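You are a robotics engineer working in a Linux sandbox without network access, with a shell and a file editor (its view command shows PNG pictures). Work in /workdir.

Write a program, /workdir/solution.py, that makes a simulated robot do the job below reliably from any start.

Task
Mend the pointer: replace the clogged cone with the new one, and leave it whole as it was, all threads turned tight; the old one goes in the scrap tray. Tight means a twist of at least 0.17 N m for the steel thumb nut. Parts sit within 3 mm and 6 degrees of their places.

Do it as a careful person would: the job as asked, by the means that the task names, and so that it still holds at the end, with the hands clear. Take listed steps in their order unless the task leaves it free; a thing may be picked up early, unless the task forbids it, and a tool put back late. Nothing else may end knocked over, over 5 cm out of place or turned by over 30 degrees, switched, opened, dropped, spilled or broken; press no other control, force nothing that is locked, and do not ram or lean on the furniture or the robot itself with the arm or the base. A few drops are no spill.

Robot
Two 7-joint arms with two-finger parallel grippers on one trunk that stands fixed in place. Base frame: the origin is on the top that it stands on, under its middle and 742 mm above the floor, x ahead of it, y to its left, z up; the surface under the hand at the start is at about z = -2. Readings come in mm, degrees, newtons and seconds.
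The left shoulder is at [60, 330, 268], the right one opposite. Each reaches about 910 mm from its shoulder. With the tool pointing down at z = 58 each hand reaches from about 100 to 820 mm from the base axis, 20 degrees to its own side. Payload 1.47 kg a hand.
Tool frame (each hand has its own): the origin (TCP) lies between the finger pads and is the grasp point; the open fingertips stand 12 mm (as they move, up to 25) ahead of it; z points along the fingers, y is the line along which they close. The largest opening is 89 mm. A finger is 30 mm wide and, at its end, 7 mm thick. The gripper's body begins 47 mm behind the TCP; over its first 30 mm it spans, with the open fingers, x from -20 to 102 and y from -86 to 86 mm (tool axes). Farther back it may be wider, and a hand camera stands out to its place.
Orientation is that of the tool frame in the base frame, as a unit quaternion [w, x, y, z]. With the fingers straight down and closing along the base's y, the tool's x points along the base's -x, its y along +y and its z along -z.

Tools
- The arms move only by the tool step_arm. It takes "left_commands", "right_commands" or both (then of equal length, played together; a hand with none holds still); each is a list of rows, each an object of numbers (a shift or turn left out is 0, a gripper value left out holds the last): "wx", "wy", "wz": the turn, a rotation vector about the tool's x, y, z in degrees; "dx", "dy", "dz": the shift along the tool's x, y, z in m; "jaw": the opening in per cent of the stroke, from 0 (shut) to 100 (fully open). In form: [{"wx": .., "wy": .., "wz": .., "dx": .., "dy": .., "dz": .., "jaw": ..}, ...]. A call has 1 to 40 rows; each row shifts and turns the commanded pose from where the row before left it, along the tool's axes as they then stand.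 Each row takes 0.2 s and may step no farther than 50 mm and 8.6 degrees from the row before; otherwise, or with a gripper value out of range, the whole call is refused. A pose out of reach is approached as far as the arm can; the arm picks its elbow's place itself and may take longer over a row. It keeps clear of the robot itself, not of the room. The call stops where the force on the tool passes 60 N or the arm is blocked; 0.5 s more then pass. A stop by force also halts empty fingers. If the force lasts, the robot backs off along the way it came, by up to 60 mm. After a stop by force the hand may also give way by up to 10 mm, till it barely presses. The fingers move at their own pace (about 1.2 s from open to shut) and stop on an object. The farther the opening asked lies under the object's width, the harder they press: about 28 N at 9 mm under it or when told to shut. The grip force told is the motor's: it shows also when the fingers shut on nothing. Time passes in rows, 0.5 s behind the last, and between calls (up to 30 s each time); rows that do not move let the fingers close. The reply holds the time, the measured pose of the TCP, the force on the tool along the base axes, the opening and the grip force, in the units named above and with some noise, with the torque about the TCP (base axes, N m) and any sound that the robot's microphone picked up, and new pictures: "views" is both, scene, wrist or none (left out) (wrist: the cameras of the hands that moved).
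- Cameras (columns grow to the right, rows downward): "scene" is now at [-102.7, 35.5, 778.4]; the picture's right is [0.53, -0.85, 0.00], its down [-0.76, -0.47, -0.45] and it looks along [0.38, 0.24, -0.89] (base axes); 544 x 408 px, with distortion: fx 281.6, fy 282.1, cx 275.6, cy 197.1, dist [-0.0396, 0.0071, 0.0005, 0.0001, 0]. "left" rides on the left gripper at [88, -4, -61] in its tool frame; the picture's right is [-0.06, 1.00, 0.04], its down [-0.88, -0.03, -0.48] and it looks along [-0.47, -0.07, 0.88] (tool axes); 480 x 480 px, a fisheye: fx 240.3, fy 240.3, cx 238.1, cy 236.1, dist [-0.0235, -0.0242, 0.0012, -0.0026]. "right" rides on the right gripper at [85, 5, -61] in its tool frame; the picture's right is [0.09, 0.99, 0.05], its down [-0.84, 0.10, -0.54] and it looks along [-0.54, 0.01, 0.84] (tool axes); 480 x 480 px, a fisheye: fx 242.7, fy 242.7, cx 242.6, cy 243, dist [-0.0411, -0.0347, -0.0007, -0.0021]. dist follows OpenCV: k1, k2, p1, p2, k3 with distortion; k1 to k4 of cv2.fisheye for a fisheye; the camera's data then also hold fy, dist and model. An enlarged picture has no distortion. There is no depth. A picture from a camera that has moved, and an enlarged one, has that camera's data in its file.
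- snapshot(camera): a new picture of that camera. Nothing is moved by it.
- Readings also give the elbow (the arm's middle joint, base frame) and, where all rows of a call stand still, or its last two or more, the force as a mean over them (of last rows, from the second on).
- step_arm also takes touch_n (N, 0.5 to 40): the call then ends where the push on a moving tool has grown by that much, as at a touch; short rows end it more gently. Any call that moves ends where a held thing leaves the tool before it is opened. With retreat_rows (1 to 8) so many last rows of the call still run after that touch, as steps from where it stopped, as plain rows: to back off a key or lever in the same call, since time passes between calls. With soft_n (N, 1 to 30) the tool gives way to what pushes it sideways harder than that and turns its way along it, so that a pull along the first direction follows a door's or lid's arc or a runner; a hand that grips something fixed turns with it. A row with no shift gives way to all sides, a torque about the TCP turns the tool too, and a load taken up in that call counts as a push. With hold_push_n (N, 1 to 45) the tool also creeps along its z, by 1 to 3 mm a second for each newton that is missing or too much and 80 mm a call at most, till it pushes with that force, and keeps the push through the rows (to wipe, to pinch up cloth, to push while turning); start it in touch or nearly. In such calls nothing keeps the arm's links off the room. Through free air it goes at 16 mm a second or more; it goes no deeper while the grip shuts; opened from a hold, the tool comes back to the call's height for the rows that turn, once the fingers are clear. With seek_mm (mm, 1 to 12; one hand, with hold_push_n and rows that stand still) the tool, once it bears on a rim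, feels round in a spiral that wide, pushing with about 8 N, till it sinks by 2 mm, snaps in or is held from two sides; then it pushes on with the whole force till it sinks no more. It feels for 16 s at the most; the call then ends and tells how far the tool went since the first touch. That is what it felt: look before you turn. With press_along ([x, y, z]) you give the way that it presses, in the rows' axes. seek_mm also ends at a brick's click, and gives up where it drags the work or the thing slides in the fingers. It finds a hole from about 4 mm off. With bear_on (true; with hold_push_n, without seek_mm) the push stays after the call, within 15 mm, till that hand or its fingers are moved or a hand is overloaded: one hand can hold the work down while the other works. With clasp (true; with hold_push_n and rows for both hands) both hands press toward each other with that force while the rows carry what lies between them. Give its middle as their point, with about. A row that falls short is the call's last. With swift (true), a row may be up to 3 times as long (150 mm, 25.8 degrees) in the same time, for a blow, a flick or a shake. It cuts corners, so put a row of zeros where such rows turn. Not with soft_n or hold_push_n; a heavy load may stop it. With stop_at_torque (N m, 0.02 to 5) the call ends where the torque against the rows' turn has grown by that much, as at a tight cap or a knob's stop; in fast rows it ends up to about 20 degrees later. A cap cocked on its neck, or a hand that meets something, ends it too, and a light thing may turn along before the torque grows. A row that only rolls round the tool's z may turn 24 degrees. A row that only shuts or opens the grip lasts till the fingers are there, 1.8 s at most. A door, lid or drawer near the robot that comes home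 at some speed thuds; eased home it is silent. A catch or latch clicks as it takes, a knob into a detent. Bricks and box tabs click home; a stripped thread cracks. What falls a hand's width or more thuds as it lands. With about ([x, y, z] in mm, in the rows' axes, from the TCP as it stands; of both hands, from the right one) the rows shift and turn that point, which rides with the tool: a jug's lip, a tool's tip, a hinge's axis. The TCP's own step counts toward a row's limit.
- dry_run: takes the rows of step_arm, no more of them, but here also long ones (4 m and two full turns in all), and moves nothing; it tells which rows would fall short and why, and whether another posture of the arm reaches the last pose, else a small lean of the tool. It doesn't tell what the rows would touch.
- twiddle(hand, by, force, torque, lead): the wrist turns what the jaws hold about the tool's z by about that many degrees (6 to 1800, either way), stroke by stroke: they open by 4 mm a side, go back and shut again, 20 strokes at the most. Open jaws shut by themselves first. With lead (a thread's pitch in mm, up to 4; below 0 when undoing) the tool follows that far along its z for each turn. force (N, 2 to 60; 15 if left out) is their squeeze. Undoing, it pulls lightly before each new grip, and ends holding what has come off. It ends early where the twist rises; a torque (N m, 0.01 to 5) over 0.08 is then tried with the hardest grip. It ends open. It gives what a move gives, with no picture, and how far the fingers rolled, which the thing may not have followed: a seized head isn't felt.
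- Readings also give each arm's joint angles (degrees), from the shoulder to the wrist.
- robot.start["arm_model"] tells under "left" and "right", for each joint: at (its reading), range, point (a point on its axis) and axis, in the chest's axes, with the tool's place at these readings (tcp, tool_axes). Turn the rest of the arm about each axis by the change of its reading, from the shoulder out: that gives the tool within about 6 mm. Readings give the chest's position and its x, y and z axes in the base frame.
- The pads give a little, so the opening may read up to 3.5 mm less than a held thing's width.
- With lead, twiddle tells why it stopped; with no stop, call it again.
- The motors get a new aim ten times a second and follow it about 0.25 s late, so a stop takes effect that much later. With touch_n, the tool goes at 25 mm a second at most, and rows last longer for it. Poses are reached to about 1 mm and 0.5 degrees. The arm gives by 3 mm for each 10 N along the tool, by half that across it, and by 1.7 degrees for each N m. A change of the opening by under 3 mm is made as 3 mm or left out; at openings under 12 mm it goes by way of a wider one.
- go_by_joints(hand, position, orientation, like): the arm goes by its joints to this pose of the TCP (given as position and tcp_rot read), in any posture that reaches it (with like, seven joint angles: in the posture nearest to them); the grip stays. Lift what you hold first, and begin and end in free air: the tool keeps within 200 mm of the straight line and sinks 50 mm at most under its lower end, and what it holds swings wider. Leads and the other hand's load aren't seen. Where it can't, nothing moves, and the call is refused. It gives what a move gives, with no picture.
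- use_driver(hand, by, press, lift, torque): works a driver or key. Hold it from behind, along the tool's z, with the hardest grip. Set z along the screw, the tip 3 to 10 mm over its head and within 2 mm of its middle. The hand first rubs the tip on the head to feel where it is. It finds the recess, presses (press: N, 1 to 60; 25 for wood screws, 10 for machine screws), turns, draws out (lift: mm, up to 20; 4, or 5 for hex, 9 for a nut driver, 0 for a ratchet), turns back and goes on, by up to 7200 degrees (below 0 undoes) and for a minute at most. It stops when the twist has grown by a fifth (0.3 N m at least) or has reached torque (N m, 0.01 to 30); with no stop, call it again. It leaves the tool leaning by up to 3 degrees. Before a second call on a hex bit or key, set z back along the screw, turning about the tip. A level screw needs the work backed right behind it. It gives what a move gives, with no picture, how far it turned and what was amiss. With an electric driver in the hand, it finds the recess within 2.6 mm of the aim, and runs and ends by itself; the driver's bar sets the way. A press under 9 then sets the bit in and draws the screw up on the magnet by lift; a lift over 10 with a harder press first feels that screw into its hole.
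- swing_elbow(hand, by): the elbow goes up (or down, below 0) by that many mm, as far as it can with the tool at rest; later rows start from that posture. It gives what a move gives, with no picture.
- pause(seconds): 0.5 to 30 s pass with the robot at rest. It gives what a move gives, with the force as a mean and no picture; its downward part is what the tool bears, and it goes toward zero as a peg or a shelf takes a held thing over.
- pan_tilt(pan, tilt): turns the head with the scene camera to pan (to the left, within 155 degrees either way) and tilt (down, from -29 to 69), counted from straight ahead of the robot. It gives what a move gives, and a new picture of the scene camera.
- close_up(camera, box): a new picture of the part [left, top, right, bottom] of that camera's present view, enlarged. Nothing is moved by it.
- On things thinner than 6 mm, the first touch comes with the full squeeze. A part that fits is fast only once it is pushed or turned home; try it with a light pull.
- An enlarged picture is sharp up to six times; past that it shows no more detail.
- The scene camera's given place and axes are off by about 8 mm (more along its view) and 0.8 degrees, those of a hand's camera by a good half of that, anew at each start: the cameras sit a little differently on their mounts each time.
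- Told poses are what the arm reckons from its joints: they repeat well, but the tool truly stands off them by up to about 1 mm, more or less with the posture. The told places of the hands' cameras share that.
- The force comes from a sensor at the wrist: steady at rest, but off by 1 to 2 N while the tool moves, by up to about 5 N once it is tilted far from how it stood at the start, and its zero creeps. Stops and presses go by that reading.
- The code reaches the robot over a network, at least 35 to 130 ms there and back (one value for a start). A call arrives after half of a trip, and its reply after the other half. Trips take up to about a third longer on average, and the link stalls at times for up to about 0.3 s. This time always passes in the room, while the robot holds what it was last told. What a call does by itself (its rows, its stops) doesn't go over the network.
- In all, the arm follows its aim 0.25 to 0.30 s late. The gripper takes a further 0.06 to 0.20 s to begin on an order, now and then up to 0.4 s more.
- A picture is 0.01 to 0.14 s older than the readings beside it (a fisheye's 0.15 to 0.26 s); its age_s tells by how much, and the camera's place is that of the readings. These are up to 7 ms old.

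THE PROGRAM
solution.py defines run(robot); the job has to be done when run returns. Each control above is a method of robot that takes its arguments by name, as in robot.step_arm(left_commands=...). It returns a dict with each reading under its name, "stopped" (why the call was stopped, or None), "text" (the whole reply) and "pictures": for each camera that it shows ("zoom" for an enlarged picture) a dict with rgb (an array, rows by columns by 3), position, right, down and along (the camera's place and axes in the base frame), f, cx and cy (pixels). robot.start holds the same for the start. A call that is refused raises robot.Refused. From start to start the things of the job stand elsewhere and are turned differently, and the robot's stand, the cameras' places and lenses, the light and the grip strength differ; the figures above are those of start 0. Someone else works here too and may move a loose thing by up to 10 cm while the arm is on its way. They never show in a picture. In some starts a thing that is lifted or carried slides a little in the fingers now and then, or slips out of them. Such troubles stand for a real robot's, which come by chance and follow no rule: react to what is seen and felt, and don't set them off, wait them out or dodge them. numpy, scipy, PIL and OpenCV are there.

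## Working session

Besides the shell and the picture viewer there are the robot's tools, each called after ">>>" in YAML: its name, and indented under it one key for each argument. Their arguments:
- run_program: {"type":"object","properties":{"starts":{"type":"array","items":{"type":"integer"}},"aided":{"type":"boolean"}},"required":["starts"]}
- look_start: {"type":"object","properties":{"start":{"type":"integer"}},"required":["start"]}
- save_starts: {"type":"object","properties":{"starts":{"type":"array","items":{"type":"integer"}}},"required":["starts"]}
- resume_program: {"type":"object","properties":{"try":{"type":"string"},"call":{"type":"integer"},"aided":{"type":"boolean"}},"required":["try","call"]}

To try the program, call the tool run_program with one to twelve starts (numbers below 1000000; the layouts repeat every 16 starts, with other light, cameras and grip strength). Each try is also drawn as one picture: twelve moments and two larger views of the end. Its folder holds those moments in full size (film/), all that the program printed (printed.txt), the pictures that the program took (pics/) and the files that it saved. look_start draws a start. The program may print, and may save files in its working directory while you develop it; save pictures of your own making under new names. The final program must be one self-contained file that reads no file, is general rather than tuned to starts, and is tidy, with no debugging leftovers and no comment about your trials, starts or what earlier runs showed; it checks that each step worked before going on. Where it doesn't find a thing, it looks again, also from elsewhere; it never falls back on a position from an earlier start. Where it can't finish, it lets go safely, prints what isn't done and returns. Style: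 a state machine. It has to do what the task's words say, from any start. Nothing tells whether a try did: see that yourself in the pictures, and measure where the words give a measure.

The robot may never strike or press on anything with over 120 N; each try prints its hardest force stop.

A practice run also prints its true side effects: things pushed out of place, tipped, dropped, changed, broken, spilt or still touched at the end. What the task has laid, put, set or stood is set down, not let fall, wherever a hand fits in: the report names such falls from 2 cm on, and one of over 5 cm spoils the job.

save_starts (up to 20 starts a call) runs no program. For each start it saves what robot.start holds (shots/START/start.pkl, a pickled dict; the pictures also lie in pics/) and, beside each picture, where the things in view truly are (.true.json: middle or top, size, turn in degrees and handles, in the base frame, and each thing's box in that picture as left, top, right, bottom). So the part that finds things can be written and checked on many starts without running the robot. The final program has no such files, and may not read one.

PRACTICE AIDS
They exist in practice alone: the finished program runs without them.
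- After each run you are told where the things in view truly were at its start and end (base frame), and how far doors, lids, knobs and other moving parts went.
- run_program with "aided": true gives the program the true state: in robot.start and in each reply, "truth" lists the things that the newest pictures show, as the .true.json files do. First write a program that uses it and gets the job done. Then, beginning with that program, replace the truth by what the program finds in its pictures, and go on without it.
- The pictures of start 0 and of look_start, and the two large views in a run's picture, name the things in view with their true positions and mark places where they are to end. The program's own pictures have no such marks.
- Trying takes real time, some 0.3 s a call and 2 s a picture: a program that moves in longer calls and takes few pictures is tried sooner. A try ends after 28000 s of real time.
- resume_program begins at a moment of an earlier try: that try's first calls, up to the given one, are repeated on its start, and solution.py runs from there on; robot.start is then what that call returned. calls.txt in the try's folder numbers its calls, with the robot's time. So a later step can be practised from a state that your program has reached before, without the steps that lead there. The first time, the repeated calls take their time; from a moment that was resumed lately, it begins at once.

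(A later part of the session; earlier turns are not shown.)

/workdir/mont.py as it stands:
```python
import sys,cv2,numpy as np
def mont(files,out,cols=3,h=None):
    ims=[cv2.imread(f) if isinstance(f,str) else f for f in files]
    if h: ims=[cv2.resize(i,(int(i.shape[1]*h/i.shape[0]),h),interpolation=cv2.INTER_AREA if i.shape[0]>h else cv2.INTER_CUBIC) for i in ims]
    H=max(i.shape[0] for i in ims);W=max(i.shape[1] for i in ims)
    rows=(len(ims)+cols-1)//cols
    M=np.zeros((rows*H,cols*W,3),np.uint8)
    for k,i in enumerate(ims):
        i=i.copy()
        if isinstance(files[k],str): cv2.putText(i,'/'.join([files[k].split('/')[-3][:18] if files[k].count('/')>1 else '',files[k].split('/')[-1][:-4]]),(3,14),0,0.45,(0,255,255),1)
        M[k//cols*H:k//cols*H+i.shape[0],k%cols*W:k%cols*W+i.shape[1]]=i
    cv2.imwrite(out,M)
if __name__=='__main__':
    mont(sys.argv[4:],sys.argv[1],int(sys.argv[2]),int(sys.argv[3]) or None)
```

```bash
cd /workdir && cat src/a_geometry.py src/b_arm.py src/d_shapes.py src/e_table.py
```

```text
from collections import Counter
from enum import Enum
from functools import cached_property

import cv2
import numpy as np
from scipy import ndimage
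from scipy.spatial.transform import Rotation

UP = np.array([0.0, 0.0, 1.0])


class Trouble(Exception):
    """A step did not work; the message tells what was seen or felt."""


# ---------------------------------------------------------------- geometry

def wrap(angle):
    return (angle + 180) % 360 - 180


def heading(angle):
    """Level unit vector(s) at an azimuth in degrees."""
    a = np.radians(angle)
    return np.stack([np.cos(a), np.sin(a), 0 * a], -1)


def azimuth(v):
    return np.degrees(np.arctan2(v[..., 1], v[..., 0]))


def apart(p, q):
    """Level distance of points."""
    return np.linalg.norm(np.subtract(p, q)[..., :2], axis=-1)


def disc(radius, step):
    """Level shifts that fill a disc."""
    line = step * np.arange(-(radius // step), radius // step + 1)
    shifts = np.stack(np.meshgrid(line, line, 0.0), -1).reshape(-1, 3)
    return shifts[apart(shifts, 0) <= radius]


def at_height(p, z):
    return np.array([p[0], p[1], z], float)


def turned(degrees):
    return Rotation.from_rotvec(degrees, degrees=True).as_matrix()


def downward(yaw):
    """Tool axes with the fingers down and the camera looking toward the azimuth yaw."""
    return np.stack([-heading(yaw), heading(yaw + 90), -UP], 1)


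def leaning(toward, dip):
    """Tool axes with the fingers dipping toward an azimuth and the camera to their left."""
    z = heading(toward) * np.cos(np.radians(dip)) - UP * np.sin(np.radians(dip))
    x = heading(toward + 90)
    return np.stack([x, np.cross(z, x), z], 1)


def tip_lead(opening):
    """How far the fingertips stand ahead of the TCP; they swing on 55 mm links."""
    return np.sqrt(55 ** 2 - (opening / 2 - 8.9) ** 2) - 30.0


def hand_points(opening):
    """Points on the outside of a hand, in its tool frame."""
    half = opening / 2
    quarter = [(15, half + 7, tip_lead(opening)), (0, half + 7, tip_lead(opening)),
               (15, half + 22, -5), (15, half + 45, -26), (24, 52, -50), (37, 52, -90),
               (45, 45, -200)]
    points = [(a * x, b * y, z) for x, y, z in quarter for a in (1, -1) for b in (1, -1)]
    return np.array(points + [(x, b * y, z) for b in (1, -1)
                              for x, y, z in ((-55, 30, -87), (75, 15, -55), (110, 15, -65))])


# ---------------------------------------------------------------- arms

class Posture(Enum):
    """Joint angles of the working arm. With its wrist turned over it reaches close to its foot."""

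    PLAIN = (45, -35, 0, 130, 0, 82, 90)
    CLOSE_LEFT = (55, -27, -8, 126, 174, -82, -85)
    CLOSE_RIGHT = (-59, 36, 136, 123, 155, -85, -50)

    def margin(self, reach, bearing):
        """Above zero where the tool can work in this posture."""
        if self is Posture.PLAIN:
            return reach - 245
        swing = np.interp(reach, (150, 180, 230, 290, 450), (30, 70, 100, 118, 155))
        if self is Posture.CLOSE_LEFT:
            return np.minimum(bearing - swing + 155, 480 - reach)
        return np.min([swing - 60 - bearing, 480 - reach, reach - 185], axis=0)


class Arm:
    """One arm: keeps its readings and its commanded pose, and turns poses into rows."""

    STROKE = 89.0
    REACHES, ROLLS = (140, 155, 185), (-145, -120, -50)     # near its foot the hand turns no farther

    def __init__(self, robot, side, readings):
        self.robot, self.side, self.readings = robot, side, readings
        shoulder = robot.start["arm_model"][side]["point"][0]
        self.foot = at_height(np.add(shoulder, robot.start["chest position"]), 0)
        self.resync()

    def read(self, name):
        return np.array(self.readings[f"{self.side}_{name}"], float)

    @property
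    def position(self):
        return self.read("position")

    @property
    def axes(self):
        return Rotation.from_quat(np.roll(self.read("tcp_rot"), -1)).as_matrix()

    @property
    def pose(self):
        return self.position, self.axes

    @property
    def width(self):
        return float(self.read("width"))

    @property
    def force(self):
        return self.read("contact_force")

    @property
    def yaw(self):
        return azimuth(self.aim_axes[:, 1]) - 90

    @property
    def posture(self):
        joints = self.read("joint angles")
        if abs(joints[4]) < 90:
            return Posture.PLAIN
        return Posture.CLOSE_RIGHT if joints[2] > 20 else Posture.CLOSE_LEFT

    def heard(self, sound):
        return any(line.startswith("heard") and sound in line
                   for line in self.readings["text"].splitlines())

    def polar(self, p):
        return apart(p, self.foot), azimuth(p - self.foot)

    def rolls(self, reach):
        """The least and the greatest roll at a reach."""
        least = -310 if self.posture is Posture.PLAIN else -175
        return least, np.interp(reach, self.REACHES, self.ROLLS)

    def roll(self, p=None, yaw=None):
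        """Yaw counted from the outward direction, in (-360, 0), a span the wrist can sweep."""
        if p is None:
            p, yaw = self.aim, self.yaw
        return (yaw - self.polar(p)[1]) % 360 - 360

    def resync(self):
        self.aim, self.aim_axes = self.position, self.axes

    def call(self, tool, **arguments):
        try:
            reply = getattr(self.robot, tool)(**arguments)
        except self.robot.Refused as refusal:
            raise Trouble(f"{tool} was refused: {refusal}") from None
        self.readings.update(reply)
        return reply

    def rows_to(self, p, axes=None, step=30.0, opening=None, most=8.2):
        """Rows for a straight move, of step mm and most degrees; the commanded pose goes along."""
        axes = self.aim_axes if axes is None else axes
        turn = Rotation.from_matrix(self.aim_axes.T @ axes).as_rotvec(degrees=True)
        shift = p - self.aim
        turn[np.abs(turn) < 1e-6] = 0
        if not turn[:2].any() and apart(shift, 0) < 1e-6 and abs(shift[2]) < 0.5:
            most = max(most, 23)
        count = int(np.ceil(max(np.linalg.norm(shift) / step, np.linalg.norm(turn) / most, 1)))
        rows = []
        for i in range(count):
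            local = (self.aim_axes @ turned(turn * i / count)).T @ shift / 1000
            values = np.r_[local, turn] / count
            rows.append(dict(zip(("dx", "dy", "dz", "wx", "wy", "wz"), values.tolist())))
        if opening is not None:
            rows[0].update(self.jaw_row(opening))
        self.aim, self.aim_axes = np.array(p, float), axes
        return rows

    def jaw_row(self, opening):
        return {"jaw": float(np.clip(100 * opening / self.STROKE, 0, 100))}

    def play(self, rows, **options):
        """Runs rows; returns why they were stopped, or None. Falling short is trouble."""
        for first in range(0, len(rows), 40):
            reply = self.call("step_arm", **{f"{self.side}_commands": rows[first:first + 40]},
                              **options)
            short = "out of reach" in reply["text"]
            if short or reply["stopped"]:
                self.resync()
            if reply["stopped"]:
                return reply["stopped"]
            if short:
                raise Trouble(f"the {self.side} hand cannot reach its aim")
        return None

    def play_freely(self, rows):
        stop = self.play(rows)
        if stop:
            raise Trouble(f"the {self.side} hand was stopped: {stop}")

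    def move(self, p, axes=None, step=30.0, opening=None):
        self.play_freely(self.rows_to(p, axes, step, opening) + [{}])

    def feel_to(self, p, step=2.0, force=4.0):
        """Moves until something is touched; tells whether it was. The aim stays on the line."""
        way, axes = p - self.aim, self.aim_axes
        if not self.play(self.rows_to(p, step=step), touch_n=force):
            return False
        self.aim, self.aim_axes = p + way * (way @ (self.position - p)) / (way @ way), axes
        return True

    def set_jaws(self, opening):
        self.play([self.jaw_row(opening), {}])

    def press(self, force, tare, until=lambda: False):
        """Builds up a downward push (below 0, a pull) free of side force; tells if it got there."""
        for _ in range(8 + int(abs(force) / 4)):
            miss = self.force - tare - force * UP
            if until() or np.abs(miss).max() < 2.5:
                return True
            if self.play(self.rows_to(self.aim + np.clip(miss * (0.15, 0.15, 0.3), -2, 2))):
                return until()
        return False

    def path(self, p, yaw, step=30.0):
        """Poses that take the downward tool to a place and yaw: straight, but round the arm's foot."""
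        start, roll = self.aim, self.roll()
        twist = self.roll(p, yaw) - roll
        nearest = min(self.polar(start)[0], self.polar(p)[0], 250)
        swing = wrap(self.polar(p)[1] - self.polar(start)[1])
        count = int(np.ceil(max(np.linalg.norm(p - start) / step, abs(swing + twist) / 7, 1)))
        poses = []
        for share in np.arange(1, count) / count:
            point = start + share * (p - start)
            reach, bearing = self.polar(point)
            reach = max(reach, nearest, np.interp(roll + share * twist, self.ROLLS, self.REACHES))
            poses.append((self.foot + reach * heading(bearing) + point[2] * UP,
                          downward(bearing + roll + share * twist)))
        return poses + [(p, downward(yaw))]

    def reaches(self, poses):
        """Tells, without moving, whether the tool can go through the poses."""
        aim = self.aim, self.aim_axes
        rows = [row for pose in poses for row in self.rows_to(*pose, np.inf, most=180)]
        self.aim, self.aim_axes = aim
        return "fall short" not in self.call("dry_run", **{f"{self.side}_commands": rows})["text"]

    def sweep(self, p, yaw, opening=None):
        self.play_freely([row for pose in self.path(p, yaw) for row in self.rows_to(*pose, 45, opening)]
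                         + [{}])

    def take_posture(self, p, axes, joints):
        turn = np.roll(Rotation.from_matrix(axes).as_quat(), 1)
        reply = self.call("go_by_joints", hand=self.side, position=p.tolist(),
                          orientation=turn.tolist(), like=[float(j) for j in joints])
        self.aim, self.aim_axes = p, axes
        if reply["stopped"]:
            self.resync()
            raise Trouble(f"the {self.side} arm was stopped: {reply['stopped']}")



# ---------------------------------------------------------------- the things, in mm at size 1

FLANGE, BOSS, SPINDLE = 21.0, 29.0, 87.0
PITCH, THREAD = 1.25, 7.7
BASE = Shape("pointer", [(47.5, 0), (47.9, 2.5), (47.9, 12), (38.4, FLANGE), (24, FLANGE), (24, 27.5),
                         (22.5, BOSS), (3.9, BOSS), (3.9, 85.8), (2.8, SPINDLE)],
             [(22.5, BOSS), (2.8, SPINDLE)])
OLD, NEW = (Shape(name, [(18.3, 0), (18.3, 10.5), (14.45, 30.2)],
                  [(14.45, 30.2), (6.25, 30.2), (4.2, 30.2), (18.3, 0), (4.2, 0)],
                  seat=BOSS, hold=2.5, rests=(0, 101, 180))
            for name in ("clogged cone", "new cone"))
COLLAR = Shape("collar", [(10.9, 0), (11.3, 0.5), (11.3, 14.5), (10.8, 15)],
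               [(10.8, 15), (4.6, 15), (10.9, 0), (4.6, 0)], seat=59.2, hold=2.5, rests=(0, 90))
NUT = Shape("nut", [(7.5, 0), (7.5, 5), (12.5, 5), (12.5, 14), (11.5, 15)],
            [(11.5, 15), (4.2, 15), (12.5, 5), (7.5, 0), (4.2, 0)],
            seat=74.2, hold=4.5, rests=(0, 45, 90, 180))
HOOD = Shape("hood", [(27, 0), (27, 71.5), (26.5, 73.7), (25, 75.4), (23, 76), (12, 76.9)], [(27, 0)],
             seat=FLANGE, hold=48, crest=14, rests=(0, 90))
TUBE, TUBE_OFFSET = Shape("tube", [(6.05, 0), (6.05, 13.4), (5.4, 14)], [(4.2, 14)]), 15.0
TIP = Shape("spindle's tip", [(3.9, 0), (3.9, 8.8), (2.8, 10)], [(2.8, 10)], seat=SPINDLE - 10)
TRAY = Rim("scrap tray", 115, 95, 27)


# ---------------------------------------------------------------- the table

class Table:
    """A map made from wide views: where the table is bare, and where tall things or walls rise."""

    CELL, CORNER, COUNT = 5.0, np.array([-250.0, -450.0]), (230, 300)

    def __init__(self, views, z):
        self.views, self.z = views, z
        grid = self.CORNER + self.CELL * np.moveaxis(np.indices(self.COUNT), 0, -1)
        self.cells = np.dstack([grid, np.full(self.COUNT, z)])
        patches, _ = ndimage.label(np.any([v.pick(v.bare, v.project(self.cells)) for v in views], 0))
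        if not patches.any():
            raise Trouble("the table is not seen")
        bare = patches == np.bincount(patches[patches > 0]).argmax()
        top = np.zeros(self.COUNT, np.uint8)
        cv2.fillConvexPoly(top, cv2.convexHull(cv2.findNonZero(np.uint8(bare))), 1)
        self.room = self.depth(bare)
        self.to_wall = self.depth(top > 0)
        self.to_tall = self.depth(bare | (self.depth(self.room > -75) > 95))

    def depth(self, mask):
        """How deep each cell lies inside the mask; below zero outside it."""
        return self.CELL * (ndimage.distance_transform_edt(mask) - ndimage.distance_transform_edt(~mask))

    def at(self, layer, points):
        index = np.moveaxis((points[..., :2] - self.CORNER) / self.CELL, -1, 0)
        return ndimage.map_coordinates(layer, index.reshape(2, -1), order=1,
                                       mode="nearest").reshape(index.shape[1:])

    def likeness(self, body, places):
        """How much each place looks like the body standing free on the table (0 to 1)."""
        def bare_share(margin):
            ring = body.point(body.shape.ring(margin)) - body.place
            return (self.at(self.room, places[:, None] + ring) > 0).mean(1)

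        alone = np.minimum(bare_share(18) / 0.6, 1) * np.minimum(1.4 - bare_share(-10), 1)
        return alone * agreement(body, self.views, places, 4.0)

    def blueness(self, patches):
        """For each patch of points, the least blueness that a view shows there."""
        return np.min([np.median(view.pick(view.blueness * view.clear, view.project(patches)), axis=-1)
                       for view in self.views], axis=0)
```

```bash
cd /workdir && cat src/c_vision.py; cat dev/trace.py dev/drop.py dev/l dev/sm dev/rs.py dev/snap.py dev/ed.py
```

```text
# ---------------------------------------------------------------- pictures

class View:
    """A picture with its camera; tool is the pose of the hand that carries the camera."""

    def __init__(self, picture, tool=None):
        self.picture, self.tool = picture, tool
        self.told_eye = np.array(picture["position"], float)
        self.told_axes = np.stack([picture[k] for k in ("right", "down", "along")], 1)
        self.correct(np.zeros(6))
        self.tones = np.log(cv2.GaussianBlur(np.float32(picture["rgb"]), (0, 0), 0.8) + 25)
        self.clear = np.zeros(self.tones.shape[:2], np.uint8)
        self.clear[3:-3, 3:-3] = 1
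        if picture.get("model") == "fisheye":
            rows, columns = np.indices(self.clear.shape)
            rim = 0.47 * min(self.clear.shape)
            self.clear[np.hypot(columns - picture["cx"], rows - picture["cy"]) > rim] = 0
        self.fields = {}

    def correct(self, mount):
        """Applies the error of the camera's mount: a shift and a turn in the tool's axes."""
        axes = np.eye(3) if self.tool is None else self.tool[1]
        self.eye = self.told_eye + axes @ mount[:3]
        self.axes = turned(axes @ mount[3:]) @ self.told_axes

    def project(self, points):
        x, y, z = np.moveaxis((points - self.eye) @ self.axes, -1, 0)
        picture = self.picture
        k = picture.get("dist")
        if picture.get("model") == "fisheye":
            r = np.hypot(x, y) + 1e-9
            angle = np.minimum(np.arctan2(r, z), 1.3)
            gain = angle * np.polyval([k[3], k[2], k[1], k[0], 1], angle ** 2) / r
        else:
            gain = 1 / np.maximum(z, 1)
            if k is not None:
                gain = gain * np.polyval([k[1], k[0], 1], np.minimum((x * x + y * y) * gain ** 2, 3))
        return np.stack([picture["f"] * x * gain + picture["cx"],
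                         picture.get("fy", picture["f"]) * y * gain + picture["cy"]], -1) - 0.5

    def pixels_per_mm(self, point):
        return self.picture["f"] / np.linalg.norm(point - self.eye)

    def hide(self, corners):
        """Marks what lies behind a convex body as unseen."""
        outline = cv2.convexHull(np.int32(np.clip(self.project(corners), -2e4, 2e4)))
        cv2.fillConvexPoly(self.clear, outline, 0)

    def pick(self, image, pixels):
        """The image's values at the nearest pixels; the border stands for all outside."""
        height, width = self.clear.shape
        columns = np.clip(pixels[..., 0] + 0.5, 0, width - 1).astype(int)
        rows = np.clip(pixels[..., 1] + 0.5, 0, height - 1).astype(int)
        return image[rows, columns]

    def sees(self, points):
        return self.pick(self.clear, self.project(points)) > 0

    @cached_property
    def blueness(self):
        """Blue against red, counted from the level that parts the table from grey things."""
        blue = np.log(cv2.GaussianBlur(np.float32(self.picture["rgb"]), (0, 0), 1) + 6) @ [-1, 0, 1]
        values = blue[self.clear > 0]
        level = np.percentile(values, [20, 90]).mean()
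        for _ in range(4):
            level = (np.median(values[values < level]) + np.median(values[values >= level])) / 2
        return blue - level

    @cached_property
    def bare(self):
        """The pixels that show the bare table."""
        return ndimage.binary_opening((self.blueness > 0) & (self.clear > 0), iterations=1)

    def normals(self, points, tangents):
        along = self.project(points + 0.1 * tangents) - self.project(points)
        along /= np.linalg.norm(along, axis=-1, keepdims=True) + 1e-9
        return along[..., ::-1] * [1, -1]

    def field(self, slack):
        """Edge directions as doubled angles, of size near 1 within slack pixels of any edge."""
        slack = max(0.5, round(2 * slack) / 2)
        if slack not in self.fields:
            smooth = cv2.GaussianBlur(self.tones, (0, 0), 0.6 * slack)
            gradient = (cv2.Sobel(smooth, -1, 1, 0) + 1j * cv2.Sobel(smooth, -1, 0, 1)) / 8
            floor = (0.035 / np.hypot(0.6 * slack, 1.2)) ** 2
            self.fields[slack] = (gradient ** 2).sum(2) / ((np.abs(gradient) ** 2).sum(2) + floor)
        return self.fields[slack]

    def agreement(self, points, tangents, shifts, slack_mm):
        """For each shift of an outline: how well it lies on edges (0 to 1), and the share seen."""
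        normals = self.normals(points, tangents)
        pixels = self.project(points + shifts[:, None])
        field = self.field(slack_mm * self.pixels_per_mm(points.mean(0)))
        seen = self.pick(self.clear, pixels)
        match = (self.pick(field, pixels) * (normals[:, 0] - 1j * normals[:, 1]) ** 2).real
        return (match * seen).mean(1), seen.mean(1)

    def edges_near(self, points, tangents, reach):
        """The picture's edges within reach pixels of an outline: pixels, normals, which exist."""
        pixels, normals = self.project(points), self.normals(points, tangents)
        steps = np.arange(-np.ceil(reach) - 1, np.ceil(reach) + 1.1, 0.5)
        line = pixels[:, None] + steps[:, None] * normals[:, None]
        beside = (normals[:, ::-1] * [1, -1])[:, None]
        tones = sum(cv2.remap(self.tones, np.float32(line + k * beside), None, cv2.INTER_CUBIC,
                              borderMode=cv2.BORDER_REPLICATE) for k in (-1.5, 0, 1.5)) / 3
        light = np.exp(tones - tones.mean(1, keepdims=True))
        slope = np.linalg.norm(light[:, 2:] - light[:, :-2], axis=2)
        before, here, after = slope[:, :-2], slope[:, 1:-1], slope[:, 2:]
        peaks = (here >= before) & (here > after) & (here > 0.018)
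        merit = peaks * np.sqrt(here) / (1 + (steps[2:-2] / reach) ** 2)
        best = np.arange(len(points)), merit.argmax(1)
        bend = np.minimum(before[best] - 2 * here[best] + after[best], -1e-9)
        offset = steps[2:-2][best[1]] + np.clip((before[best] - after[best]) / bend / 4, -0.3, 0.3)
        found = (merit[best] > 0) & (self.pick(self.clear, pixels) > 0)
        return pixels + offset[:, None] * normals, normals, found


class Shape:
    """A body of revolution: its profile (radius, height) and the circles that show as edges.

    A part also has the height of its seat in the pointer, that of the fingertips on it, that of a
    crest which stands on its top, and the tilts at which it can lie still.
    """

    def __init__(self, name, profile, creases, seat=0.0, hold=0.0, crest=0.0, rests=(0,)):
        self.name, self.seat, self.hold, self.crest, self.rests = name, seat, hold, crest, rests
        self.profile = np.array(profile, float)
        self.creases = np.array(creases, float).reshape(-1, 2)
        self.radius, self.height = self.profile.max(0)
        self.waist = self.profile[self.profile[:, 0] == self.radius, 1].mean()
        rims = [r * heading(np.arange(0, 360, 20)) + z * UP for r, z in self.profile]
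        self.surface = np.vstack([*rims, 0 * UP, self.height * UP])

    def under(self, other, slack=0.0):
        """This body with a part on its seat, or by slack above it."""
        own, seat = self.profile, other.seat + slack
        lift, top = [0, seat], seat + other.height
        below = (own[:, 1] < seat) | ((own[:, 1] == seat) & (own[:, 0] > other.profile[0, 0]))
        profile = [own[below], other.profile + lift]
        if self.height > top:
            profile += [[(np.interp(top, own[:, 1], own[:, 0]), top)], own[own[:, 1] > top]]
        shown = (self.creases[:, 1] <= seat) | (self.creases[:, 1] > top)
        creases = np.vstack([self.creases[shown], other.creases + lift])
        return Shape(self.name, np.vstack(profile), creases, crest=other.crest)

    def girth(self, z):
        """The radius at a height; 0 above and below the body."""
        return np.interp(z, *self.profile.T[::-1], left=0, right=0)

    def ring(self, margin):
        """Points on the table all round the body."""
        return (self.radius + margin) * heading(np.arange(0, 360, 20))

    def outline(self, eye):
        """Points and tangents of the edges seen from eye, all in the body's own frame."""
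        profile = np.vstack([(0, 0), self.profile, (0, self.height)])
        run = np.diff(profile, axis=0)
        far, toward = np.hypot(eye[0], eye[1]) + 1e-6, azimuth(eye)
        # A band of the surface faces the eye where gain * cos(angle from the eye) > bound.
        gain = run[:, 1] * far
        bound = run[:, 1] * profile[:-1, 0] + run[:, 0] * (eye[2] - profile[:-1, 1])
        angles = np.arange(3.75, 360, 7.5)
        faces = gain[:, None] * np.cos(np.radians(angles)) > bound[:, None]
        circles = {tuple(corner): angles[faces[i] != faces[i + 1]]
                   for i, corner in enumerate(self.profile)}
        circles.update({tuple(crease): angles for crease in self.creases})
        points = [r * heading(toward + a) + z * UP for (r, z), a in circles.items()]
        tangents = [heading(toward + a + 90) for a in circles.values()]
        for i in np.flatnonzero(np.abs(bound) < np.abs(gain)):
            length = np.linalg.norm(run[i])
            count = int(length / 2.5 + 0.5)
            along = profile[i] + (np.arange(count)[:, None] + 0.5) / max(count, 1) * run[i]
            for side in (1, -1):
                out = heading(toward + side * np.degrees(np.arccos(bound[i] / gain[i])))
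                points.append(along @ [out, UP])
                tangents.append(np.tile(run[i] @ [out, UP] / length, (count, 1)))
        points, tangents = np.vstack(points), np.vstack(tangents)
        rays = (eye - points) / np.linalg.norm(eye - points, axis=1, keepdims=True)
        path = points[:, None] + np.arange(0, self.height + self.radius, 1.5)[:, None] * rays[:, None]
        inside = apart(path, 0) < self.girth(path[..., 2]) - 0.15
        seen = ~inside[:, 1:].any(1)
        return points[seen], tangents[seen]


class Rim:
    """The rim of an oblong tray."""

    crest = 0.0

    def __init__(self, name, length, width, height):
        self.name, self.radius, self.height = name, np.hypot(length, width) / 2, height
        corners = np.array([(a * length / 2, b * width / 2, height)
                            for a, b in ((1, 1), (-1, 1), (-1, -1), (1, -1))])
        self.surface = np.vstack([corners, corners - height * UP])
        sides = np.roll(corners, -1, 0) - corners
        shares = np.linspace(0.12, 0.88, 16)
        self.points = np.vstack([corners + share * sides for share in shares])
        self.tangents = np.tile(sides / np.linalg.norm(sides, axis=1)[:, None], (len(shares), 1))

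    def girth(self, z):
        return self.radius

    def ring(self, margin):
        return self.points * (1, 1, 0) + margin * np.cross(self.tangents, UP)

    def outline(self, eye):
        return self.points, self.tangents


class Body:
    """A shape at a place (the middle of its foot), with a size factor and axes."""

    def __init__(self, shape, place, size=1.0, axes=None):
        self.shape, self.place, self.size = shape, np.array(place, float), size
        self.axes = np.eye(3) if axes is None else axes
        self.support = 0.0

    def point(self, local):
        return self.place + self.size * np.asarray(local) @ self.axes.T

    @property
    def middle(self):
        return self.point(UP * self.shape.height / 2)

    @property
    def top(self):
        return self.point(UP * self.shape.height)

    @property
    def tilt(self):
        return np.degrees(np.arccos(np.clip(self.axes[2, 2], -1, 1)))

    @property
    def surface(self):
        return self.point(self.shape.surface)

    @property
    def bottom(self):
        """The point under its middle that is as low as the body reaches."""
        return at_height(self.middle, self.surface[:, 2].min())

    def local_outline(self, view):
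        return self.shape.outline((view.eye - self.place) @ self.axes / self.size)

    def outline(self, view):
        points, tangents = self.local_outline(view)
        return self.point(points), tangents @ self.axes.T

    def changed(self, by):
        """A copy changed by a shift (3), a growth (1) and a turn about its middle (3)."""
        body = Body(self.shape, self.place + by[:3], self.size * (1 + by[3]), self.axes)
        if np.any(by[4:7]):
            middle = body.middle
            body.axes = turned(by[4:7]) @ self.axes
            body.place += middle - body.middle
        return body

    def moved_to(self, place):
        return Body(self.shape, place, self.size, self.axes)

    def lying(self, spot, tilt, toward):
        """A copy that rests on a spot, its top tilted toward an azimuth."""
        body = Body(self.shape, spot, self.size, turned(toward * UP) @ turned((0, tilt, 0)))
        return body.moved_to(2 * spot - body.bottom)

    def carried(self, before, after):
        """Where the body is once the tool has gone from one pose to another."""
        turn = after[1] @ before[1].T
        return Body(self.shape, after[0] + turn @ (self.place - before[0]), self.size,
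                    turn @ self.axes)


def freedoms(*sizes):
    """Rows for fit: each of the changes by itself, left out where its size is 0."""
    rows = np.diag(np.r_[sizes, np.zeros(max(7 - len(sizes), 0))])
    return rows[rows.any(1)]


def fit(body, views, freedom, reaches=(2.0, 1.0, 0.5, 0.4), mount=None):
    """Fits a body's outline to the edges in the views; returns the fitted body.

    The rows of freedom are the changes that are allowed, each as large as it is likely to be:
    seven columns as in Body.changed and, with mount, six more that refine it in place.
    The body's support is the share of its visible outline that lies on edges.
    """
    total = np.zeros(len(freedom))
    for reach in reaches:
        matches = []
        for view in views:
            local, tangents = body.local_outline(view)
            density = view.pixels_per_mm(body.middle)
            pixels, normals, found = view.edges_near(body.point(local), tangents @ body.axes.T,
                                                     max(reach * density, 1.5))
            tolerance = max(0.3 * reach * density, 0.45)
            matches.append((view, local[found], pixels[found], normals[found] / tolerance,
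                            max(view.sees(body.point(local)).sum(), 0.4 * len(local))))

        def misses(step):
            change = step @ freedom
            trial, gaps = body.changed(change), []
            for view, local, pixels, normals, _ in matches:
                if mount is not None:
                    view.correct(mount + change[7:])
                gaps.append(((view.project(trial.point(local)) - pixels) * normals).sum(1))
            return gaps

        gaps = np.concatenate(misses(0 * total))
        slopes = np.stack([(np.concatenate(misses(0.01 * unit)) - gaps) / 0.01
                           for unit in np.eye(len(total))], 1)
        step = 0 * total
        for _ in range(8):
            weighted = slopes.T * 0.25 / (1 + (gaps + slopes @ step) ** 2)
            step = -np.linalg.solve(weighted @ slopes + np.eye(len(total)), weighted @ gaps + total)
        supports = [(np.abs(gap) < 2).sum() / match[-1] for gap, match in zip(misses(step), matches)]
        total += step
        body = body.changed(step @ freedom)
        body.support = np.mean(supports)
        if mount is not None:
            mount += (step @ freedom)[7:]
    return body


def agreement(body, views, places, slack):
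    """How well the body's outline lies on the views' edges at each of the places (0 to 1)."""
    totals = np.zeros((2, len(places)))
    tiles = np.round((places - places.mean(0)) / 70)
    for tile in np.unique(tiles, axis=0):
        chosen = (tiles == tile).all(1)
        trial = body.moved_to(places[chosen].mean(0))
        for view in views:
            totals[:, chosen] += view.agreement(*trial.outline(view), places[chosen] - trial.place,
                                                slack)
    return totals[0] / np.maximum(totals[1], 0.6)


# ======== development tracing (not part of the final program)
import pickle, sys, traceback
np.set_printoptions(precision=2,suppress=True,linewidth=200)
_D=[]; _J={}; _T={}
def _log(*a): print(*a,file=open('log.txt','a'))
def _who():
    f=sys._getframe(2); n=[]
    while f and f.f_code.co_name!='run':
        if f.f_code.co_name[0] not in '_<' and f.f_code.co_name not in('play','play_freely','call'): n.append(f.f_code.co_name)
        f=f.f_back
    return '/'.join(n[::-1])
_call0=Arm.call; _N=[0]
def _call(self,tool,**a):
    _N[0]+=1
    r=_call0(self,tool,**a); tt=r.get('truth'); tt=tt.get('things',tt) if isinstance(tt,dict) else tt; _J['truth']=tt
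    if tool not in('snapshot','close_up','dry_run'):
        extra=[l for l in r['text'].split('\n') if l.startswith('heard') or 'out of reach' in l]
        _log(_N[0],'t%.0f'%r['t'],self.side[0],_who(),self.position,'y%.1f'%(azimuth(self.axes[:,1])-90),'F',self.force,'T%.2f'%self.read('torque')[2],'w%.1f'%self.width,'J',np.r_[self.read('joint angles'),self.read('elbow')[1]].astype(int),'TOUCH' if 'changed by as much' in (r['stopped'] or '') else (r['stopped'] or '')[:150],*extra)
        h=_J['job'].holder
        if h.bearing and self.side=='left': _log('      HOLD',h.arm.position,'F',h.arm.force,'Jr',h.arm.read('joint angles').astype(int))
    for t in tt or []:
        if 'centre' in t and 'tone' not in t['name']:
            k=(t['centre'],t['yaw'],t['tilt'])
            if _T.get(t['name'])!=k: _log('      TRUE',t['name'],*k,t['foot_top_z']); _T[t['name']]=k
    return r
Arm.call=_call
_view0=Eye.view
def _view(self,picture,load):
    v=_view0(self,picture,load)
    v.rec=dict(n=_N[0],tag=_who(),cam='left',pic={**picture,'rgb':cv2.imencode('.png',picture['rgb'])[1]},p=self.arm.position,R=self.arm.axes,w=self.arm.width,truth=_J.get('truth'),mount=self.mount.copy(),clear=cv2.imencode('.png',v.clear)[1],fits=[],z=_J['job'].bench.z,size=_J['job'].bench.size)
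    _D.append(v.rec); return v
Eye.view=_view
_fit0=fit
def fit(body,views,*a,**k):
    b=_fit0(body,views,*a,**k)
    _J.get('quiet') or _log('   ',_N[0],'fit',_who().split('/')[-1],b.shape.name,b.place,'d',b.place-body.place,'size %.3f tilt %.1f sup %.2f'%(b.size,np.degrees(np.arccos(min(1,b.axes[2,2]))),b.support),'agree %.2f'%_J.get('agree',0))
    for v in views: v.rec['fits'].append(dict(name=b.shape.name,profile=getattr(b.shape,'profile',None),creases=getattr(b.shape,'creases',None),place=b.place.copy(),size=b.size,axes=b.axes,support=b.support))
    return b
_ag0=agreement
def agreement(*a):
    s=_ag0(*a); _J['agree']=s.max(); return s
_ex0=Bench.examine
def _ex(self,part,spot):
    _J['quiet']=1; ok=_ex0(self,part,spot); _J['quiet']=0; b=self.bodies.get(part)
    _log('    examine',part.name,spot,*((b.middle,'tilt %.0f toward %.0f sup %.2f'%(b.tilt,azimuth(b.axes[:,2]),b.support)) if ok else ['NO'])); return ok
Bench.examine=_ex
_rec0=Bench.recognise
def _rec(self,thing,*a):
    ok=_rec0(self,thing,*a); _log('    recognise',thing.name,ok,self.bodies[thing].place if ok else ''); return ok
Bench.recognise=_rec
import io, zlib, base64
_SH={k:globals()[k] for k in 'BASE OLD NEW COLLAR NUT HOOD TRAY'.split()}
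_SNAP={}; _RESUME=None
def _dump(job,state):
    class P(pickle.Pickler):
        def persistent_id(s,o):
            if o is job.hand.robot: return 'robot'
            if o is job.hand.readings: return 'readings'
            for k,v in _SH.items():
                if o is v: return k
            if isinstance(o,type) and globals().get(o.__name__) is o: return ('cls',o.__name__)
            if isinstance(o,State): return ('state',o.name)
            if isinstance(o,View):
                if not hasattr(o,'png'): o.png=cv2.imencode('.png',o.picture['rgb'])[1].tobytes()
                _V[id(o)]=(o,{**o.picture,'rgb':o.png},o.tool,cv2.imencode('.png',o.clear)[1])
                return ('view',id(o),o.eye,o.axes)
            if isinstance(o,Table): return ('table',o.views,o.z)
    f=io.BytesIO(); P(f).dump(job); _SNAP[_N[0]]=(state,f.getvalue())
_V={}
def _undump(robot,blob,views):
    readings=dict(robot.start)
    class U(pickle.Unpickler):
        def persistent_load(s,k):
            if k=='robot': return robot
            if k=='readings': return readings
            if isinstance(k,str): return _SH[k]
            if k[0]=='cls': return globals()[k[1]]
            if k[0]=='state': return State[k[1]]
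            if k[0]=='table': return Table(k[1],k[2])
            pic,tool,clear=views[k[1]]
            v=View({**pic,'rgb':cv2.imdecode(np.frombuffer(pic['rgb'],np.uint8),1)},tool); v.clear=cv2.imdecode(clear,0); v.eye,v.axes=k[2:]; v.rec={'fits':[]}; return v
    return U(io.BytesIO(blob)).load()
def _wrap_state(name):
    f=getattr(Job,name)
    def g(self):
        if _J.get('jump'): return State[_J.pop('jump').upper()]
        if name in('plan','recover'): _dump(self,name)
        _log('==',name,_N[0])
        try: return f(self)
        except Trouble as t: _log('!! TROUBLE',t); raise
    g.__code__=g.__code__.replace(co_name='_g'); setattr(Job,name,g)
def run(robot):
    for s in State:
        if hasattr(Job,s.name.lower()): _wrap_state(s.name.lower())
    if _RESUME:
        n,state,blob,views=pickle.loads(zlib.decompress(base64.b64decode(_RESUME)))
        job=_undump(robot,blob,views); _N[0]=n; _J['jump']=state; job.troubles.clear(); _patch(job)
    else: job=Job(robot)
    _J['job']=job
    try: job.run()
    except Exception: _log(traceback.format_exc()); print("CRASH",traceback.format_exc()[-100:])
    _log('END mount',job.eye.mount,'z %.2f size %.3f'%(job.bench.z,job.bench.size))
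    pickle.dump(_D,open('data.pkl','wb')); pickle.dump((_SNAP,{k:v[1:] for k,v in _V.items()}),open('snap.pkl','wb'))
def _patch(job): pass
# injects drops: DROPS lists (part, number of its carry)
_carry0=Bench.carry; _CN=Counter()
def _carry(self,p,yaw):
    k=self.grip.shape; _CN[k]+=1
    for part,n,when in DROPS:
        if part is k and n==_CN[k]:
            if when=='end': _carry0(self,p,yaw)
            else: self.hand.move(self.hand.aim+12*UP); self.hand.move(self.hand.aim+when*at_height(p-self.hand.aim,0)/apart(p,self.hand.aim))
            w=self.hand.width; _log('INJECT drop',k.name); self.hand.set_jaws(w+8); self.hand.play([{}]*4); self.hand.set_jaws(w-13); raise Trouble('dropped')
    _carry0(self,p,yaw)
Bench.carry=_carry
DROPS=[(NUT,1,25),(COLLAR,1,40),(OLD,1,35),(NEW,1,'end')]
#!/bin/bash
# l RUN FROM_REGEX N [width] [exclude]: prints N log lines from the first match
awk -v p="$2" '$0~p{f=1} f' /workdir/runs/$1/log.txt | grep -vE "${5:-HOLD}" | head -$3 | sed -E "${J:+#}"'s/ J \[[^]]*\]//'| sed -E 's/ +/ /g; s#[a-z_/]*/([a-z_]+/[a-z_]+) #\1 #' | cut -c1-${4:-140}
#!/usr/bin/env python3
# sm PREFIX: one summary for each run
import sys,glob,re
for d in sorted(glob.glob('/workdir/runs/%s*'%sys.argv[1]),key=lambda d:int(d.split('start')[-1])):
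    try: L=open(d+'/log.txt').read().split('\n')
    except OSError: print(d,'no log'); continue
    st=[l.split()[1] for l in L if l.startswith('==') and 'plan' not in l]
    norm='survey measure pull_hood park undo_nut lift_off park lift_off park lift_off scrap fetch set_on fetch set_on fetch set_on tighten fetch set_on press_hood check'.split()
    ex=list(st)
    for s in norm:
        if s in ex: ex.remove(s)
    def before(w):
        o=[]
        for i,l in enumerate(L):
            if 'heard: '+w in l:
                p=[x for x in L[:i] if re.match(r'\d+ t',x)][-1]; o.append(re.search(r'F \[([^]]*)\]',p).group(1).split()[2])
        return o
    other=[l.split()[0]+':'+l.split('heard:')[1] for l in L if 'heard:' in l and not re.search('heard: (pop|snap)$',l)]
    n=int(d.split('start')[-1]); print(n,'L%d'%(n%16),'extra',' '.join(ex),'| pop',*before('pop'),'snap',*before('snap'),*other)
    for i,l in enumerate(L):
        if 'TROUBLE' in l: print('    ',[x for x in L[:i] if x.startswith('==')][-1],l[11:110], L[i+1])
# rs.py RUN CALL [patch files]: builds solution.py to resume that run at that call
import sys,pickle,zlib,base64,os,pickletools
S,V=pickle.load(open('/workdir/runs/%s/snap.pkl'%sys.argv[1],'rb')); n=int(sys.argv[2])
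if n not in S: print(sorted(S)); sys.exit(1)
state,blob=S[n]; ints={a for _,a,_ in pickletools.genops(blob) if isinstance(a,int)}
open('/tmp/resume.py','w').write('_RESUME=%r\n'%base64.b64encode(zlib.compress(pickle.dumps((n,state,blob,{k:v for k,v in V.items() if k in ints})))))
os.system('/workdir/mk.sh /tmp/resume.py '+' '.join(sys.argv[3:])); print(state,os.path.getsize('/workdir/solution.py'))
# usage: exec(open('dev/snap.py').read()); job=restore(run,call)
import sys,pickle,types,os
sys.path.insert(0,'/workdir'); os.system('/workdir/mk.sh >/dev/null')
import solution as S
from solution import *
def restore(run,call):
    snaps,V=pickle.load(open('/workdir/runs/%s/snap.pkl'%run,'rb'))
    robot=types.SimpleNamespace(start={})
    job=S._undump(robot,snaps[call][1],V); S._J['job']=job
    import re
    for side in 'lr':
        L=[l for l in open('/workdir/runs/%s/log.txt'%run) if re.match(r'\d+ t\d+ '+side,l) and int(l.split()[0])<=call]
        J=[float(x) for x in re.search(r'J \[([^]]*)\]',L[-1]).group(1).split()][:7]
        arm=job.hand if side=='l' else job.holder.arm
        arm.readings.update({arm.side+'_joint angles':J,arm.side+'_position':arm.aim,arm.side+'_tcp_rot':np.roll(Rotation.from_matrix(arm.aim_axes).as_quat(),1),arm.side+'_width':float(re.search(r' w([\d.]+)',L[-1]).group(1))})
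    return job
def plot(job,*marks):
    b=job.bench; t=b.table
    im=np.zeros(t.COUNT+(3,),np.uint8); im[t.to_wall>0]=(60,60,60); im[t.room>0]=(140,90,60); im[(t.to_tall<0)]=(0,0,120)
    im=cv2.resize(im,None,fx=3,fy=3,interpolation=cv2.INTER_NEAREST)
    px=lambda p:tuple(int(v) for v in ((np.array(p[:2])-t.CORNER)/t.CELL*3)[::-1])
    for k,v in b.bodies.items(): cv2.circle(im,px(v.place),int(v.shape.radius*.6),(255,255,255),1)
    cv2.circle(im,px(job.hand.foot),int(75*.6),(0,255,255),1)
    for m,c in zip(marks,((0,255,0),(0,200,255),(255,0,255))):
        for p in m: cv2.circle(im,px(p),1,c,-1)
    return im[::-1,::-1]
def sub(f,a,b):
    import glob
    f=glob.glob('/workdir/src/'+f+'_*.py')[0] if len(f)==1 else f
    s=open(f).read(); assert s.count(a)==1,(f,s.count(a),a); open(f,'w').write(s.replace(a,b))
def between(f,a,b,new):
    import glob
    f=glob.glob('/workdir/src/'+f+'_*.py')[0] if len(f)==1 else f
    s=open(f).read(); assert s.count(a)==1,(f,s.count(a),a); i=s.index(a); j=s.index(b,i+len(a)); open(f,'w').write(s[:i]+new+s[j:])
```

```bash
cd /workdir && ls runs | tail -8; grep -E "^==|examine|INJECT|TROUBLE" runs/039_start9/log.txt | head -50 | cut -c1-150; echo; grep -E "^==|examine|INJECT|TROUBLE" runs/039_start1/log.txt | head -50 | cut -c1-150
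```

```text
038_start1
038_start11
038_start12
038_start21
038_start3
039_start1
039_start4
039_start9
== survey 0
== measure 13
== plan 33
== pull_hood 33
== plan 62
== park 62
== plan 70
== undo_nut 70
== plan 101
== lift_off 101
== plan 112
== park 112
INJECT drop nut
!! TROUBLE dropped
== recover 117
== plan 121
== find 121
125 t266 l find/locate/retrace/examine/suit_posture/change_posture/rise/move [304.2 379.6 330.8] y-89.0 F [ 0.  -0.2 -0.2] T0.00 w88.3 J [-10 -45   0 
126 t269 l find/locate/retrace/examine/suit_posture/change_posture/sweep [271.2 118.  330.6] y-135.3 F [ 0.4  0.3 -0.1] T0.01 w88.3 J [ 12 -38  22 130
127 t274 l find/locate/retrace/examine/suit_posture/change_posture/take_posture [222.5 167.  330.3] y-135.2 F [ 0.3  0.  -0.4] T0.00 w88.3 J [ 65 -19 
128 t277 l find/locate/retrace/examine/travel/sweep [280. 396. 188.] y-53.0 F [ 0.2 -0.1 -0.2] T0.00 w69.7 J [ 31 -19 -38 139 165 -57 -50 389] 
129 t278 l find/locate/retrace/examine/travel/sweep [280.3 395.9 148. ] y-53.1 F [ 0.3 -0.1  0.1] T0.01 w69.7 J [ 32 -14 -41 142 166 -49 -52 379] 
131 t282 l find/locate/retrace/examine/travel/sweep [280.4 396.  148.4] y-133.3 F [ 0.6  0.1 -0.3] T0.01 w69.7 J [  54  -24  -57  143  154  -52 -116  
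    examine nut [289.11 398.88  88.98] [288.14 416.67   6.11] tilt 90 toward -57 sup 0.37
== plan 132
== pick_up 132
== recover 135
== plan 140
== find 140
141 t296 l find/locate/retrace/examine/travel/sweep [274.6 411.2 148.1] y-49.4 F [ 0.1 -0.2 -0.2] T0.01 w69.7 J [ 44 -20 -52 143 158 -51 -42 411] 
143 t299 l find/locate/retrace/examine/travel/sweep [275.2 411.4 148.3] y-129.4 F [ 0.2 -0.4 -0.2] T0.01 w69.7 J [ 65 -38 -62 146 140 -60 -98 497] 
    examine nut [288.14 416.67  -6.08] [283.57 414.67   6.11] tilt 90 toward -46 sup 0.35
== plan 144
== pick_up 144
== recover 147
== plan 152
== find 152
153 t312 l find/locate/retrace/examine/travel/sweep [274.5 411.  148.4] y-49.3 F [ 0.4  0.  -0.3] T0.00 w69.7 J [ 46 -21 -53 143 157 -51 -40 415] 
155 t316 l find/locate/retrace/examine/travel/sweep [274.9 411.3 148.7] y-129.4 F [ 0.4 -0.1 -0.5] T0.01 w69.7 J [ 66 -39 -62 146 139 -61 -97 501] 
    examine nut [283.57 414.67  -6.08] [283.97 414.79   6.11] tilt 90 toward 132 sup 0.32
== plan 156
== pick_up 156
== recover 159
== plan 164
== find 164
165 t329 l find/locate/retrace/examine/travel/sweep [275.2 410.7 148.8] y-49.5 F [ 0.6  0.  -0.1] T0.00 w69.7 J [ 44 -20 -52 143 158 -51 -42 411] 
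167 t333 l find/locate/retrace/examine/travel/sweep [275.  411.  148.7] y-129.3 F [ 0.6  0.  -0.2] T0.01 w69.7 J [ 65 -38 -62 146 140 -60 -98 499] 
    examine nut [283.97 414.79  -6.08] [281.49 413.14   6.11] tilt 90 toward -43 sup 0.37
== plan 168
== pick_up 168

== survey 0
== measure 13
== make_room 31
== measure 43
== plan 62
== pull_hood 62
== plan 91
== park 91
== plan 99
== undo_nut 99
== plan 132
== lift_off 132
== plan 143
== park 143
INJECT drop nut
!! TROUBLE dropped
== recover 148
== plan 152
== find 152
156 t310 l find/locate/retrace/examine/travel/sweep [272.8 378.3 154.7] y-57.9 F [ 0.4 -0.1  0.1] T-0.01 w69.9 J [ 45 -21 -46 144 160 -52 -44 409] 
158 t313 l find/locate/retrace/examine/travel/sweep [272.7 377.8 154.3] y-137.9 F [0.3 0.  0.1] T0.00 w69.9 J [  67  -36  -57  147  144  -59 -102  487
    examine nut [234.05 369.22  95.59] [210.25 364.87  11.1 ] tilt 90 toward 168 sup 0.31
== plan 159
== pick_up 159
== recover 162
== plan 167
== find 167
168 t328 l find/locate/retrace/examine/travel/sweep [248.8 374.2 154.3] y-57.2 F [0.6 0.2 0.6] T0.00 w69.9 J [ 36 -24 -37 149 161 -52 -43 406] 
170 t331 l find/locate/retrace/examine/travel/sweep [248.8 374.3 154.1] y-137.2 F [ 0.5 -0.2  0.6] T0.00 w69.9 J [  60  -37  -50  151  146  -59 -102  
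    examine nut [210.25 364.87  -1.24] [207.28 348.53  11.1 ] tilt 90 toward -178 sup 0.41
== plan 171
== pick_up 171
== recover 174
== plan 179
== find 179
180 t346 l find/locate/retrace/examine/travel/sweep [246.8 353.2 154.2] y-63.3 F [ 0.2 -0.1  0.4] T0.00 w69.9 J [ 37 -24 -33 150 163 -52 -46 402] 
182 t350 l find/locate/retrace/examine/travel/sweep [246.6 353.7 154.6] y-143.4 F [0.4 0.3 0.4] T-0.01 w69.9 J [  61  -36  -47  152  149  -58 -106  47
    examine nut [207.28 348.53  -1.24] [207.65 350.43  11.1 ] tilt 90 toward -2 sup 0.45
== plan 183
== pick_up 183
== recover 186
== plan 191
== find 191
192 t364 l find/locate/retrace/examine/travel/sweep [246.6 356.1 153.9] y-62.5 F [ 0.6 -0.1  0.4] T-0.01 w69.9 J [ 34 -24 -31 150 164 -52 -48 397] 
194 t367 l find/locate/retrace/examine/travel/sweep [246.7 355.8 154.3] y-142.8 F [ 0.3 -0.1  0.5] T0.00 w69.9 J [  58  -34  -46  151  151  -57 -108  
    examine nut [207.65 350.43  -1.24] [207.55 350.18  11.1 ] tilt 90 toward -2 sup 0.45
== plan 195
== pick_up 195
== recover 198
== plan 203
```

```bash
cd /workdir && cat dev/rec.py dev/data.py; for r in 9 1; do awk '/INJECT/{f=1} f' runs/039_start$r/log.txt | grep -E "TRUE|heard" | head -6 | cut -c1-220; done
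```

```text
import sys; sys.path.insert(0,'/workdir/dev')
from data import *
import time
exec(src('a','b','c','d','e','f'))
_s=open('/workdir/dev/ba.py').read(); exec(_s[_s.index('def rays'):_s.index('if __name__')])
def view_of(e):
    v=View(e['pic'],(e['p'],e['R'])); v.correct(e['mount']); v.clear=cv2.imdecode(e['clear'],0); v.e=e; return v
def body_of(f,shape=None):
    b=Body(shape or Shape(f['name'],f['profile'],f['creases']),f['place'],f['size'],f['axes']); b.support=f['support']; return b
def show(v,b=None,txt='',k=2):
    im=draw(v,*([b.outline(v)[0]] if b else []),k=k); cv2.putText(im,txt,(5,15*k),0,.45*k,(0,255,255),k); return im
import pickle,glob,cv2,re,sys,numpy as np
sys.path.insert(0,'/workdir')
from mont import mont
def load(d):
    D=pickle.load(open(d+'/data.pkl','rb'))
    for e in D:
        if 'pic' in e: e['pic']['rgb']=cv2.imdecode(e['pic']['rgb'],1)
    return D
def runs(*pre): return sorted([d for p in pre for d in glob.glob(f'/workdir/runs/{p}_start*')],key=lambda d:(d.split('/')[-1][:3],int(d.split('start')[-1])))
def bgr(e,txt=None):
    im=np.ascontiguousarray(e['pic']['rgb'][...,::-1])
    if txt: cv2.putText(im,txt,(5,25),0,0.9,(0,255,255),2)
    return im
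def src(*names):
    import builtins
    return ''.join(open(f).read() for n in names for f in glob.glob(f'/workdir/src/{n}_*.py'))
def truth(D):
    T={}
    for e in D:
        for t in e.get('truth') or []:
            if 'centre' in t: T.setdefault(t['name'],t)
    return T
def draw(view,*outlines,k=2):
    im=cv2.resize(np.ascontiguousarray(view.picture['rgb'][...,::-1]),None,fx=k,fy=k,interpolation=cv2.INTER_CUBIC)
    for pts,col in zip(outlines,((0,0,255),(0,255,0),(255,0,255))):
        for u,s in zip(view.project(pts),view.sees(pts)):
            cv2.circle(im,tuple(int(v) for v in np.clip((u*k+(k-1)/2)*8,-1e5,1e5)),10,col if s else (255,255,0),-1,cv2.LINE_AA,3)
    return im
np.set_printoptions(precision=2,suppress=True,linewidth=200)
      TRUE steel thumb nut [6.0, 645.0, 6.0] 161.0 90 [-8.0, 19.0]
      TRUE steel thumb nut [-131.0, 780.0, 5.0] 95.0 93 [-12.0, 23.0]
```

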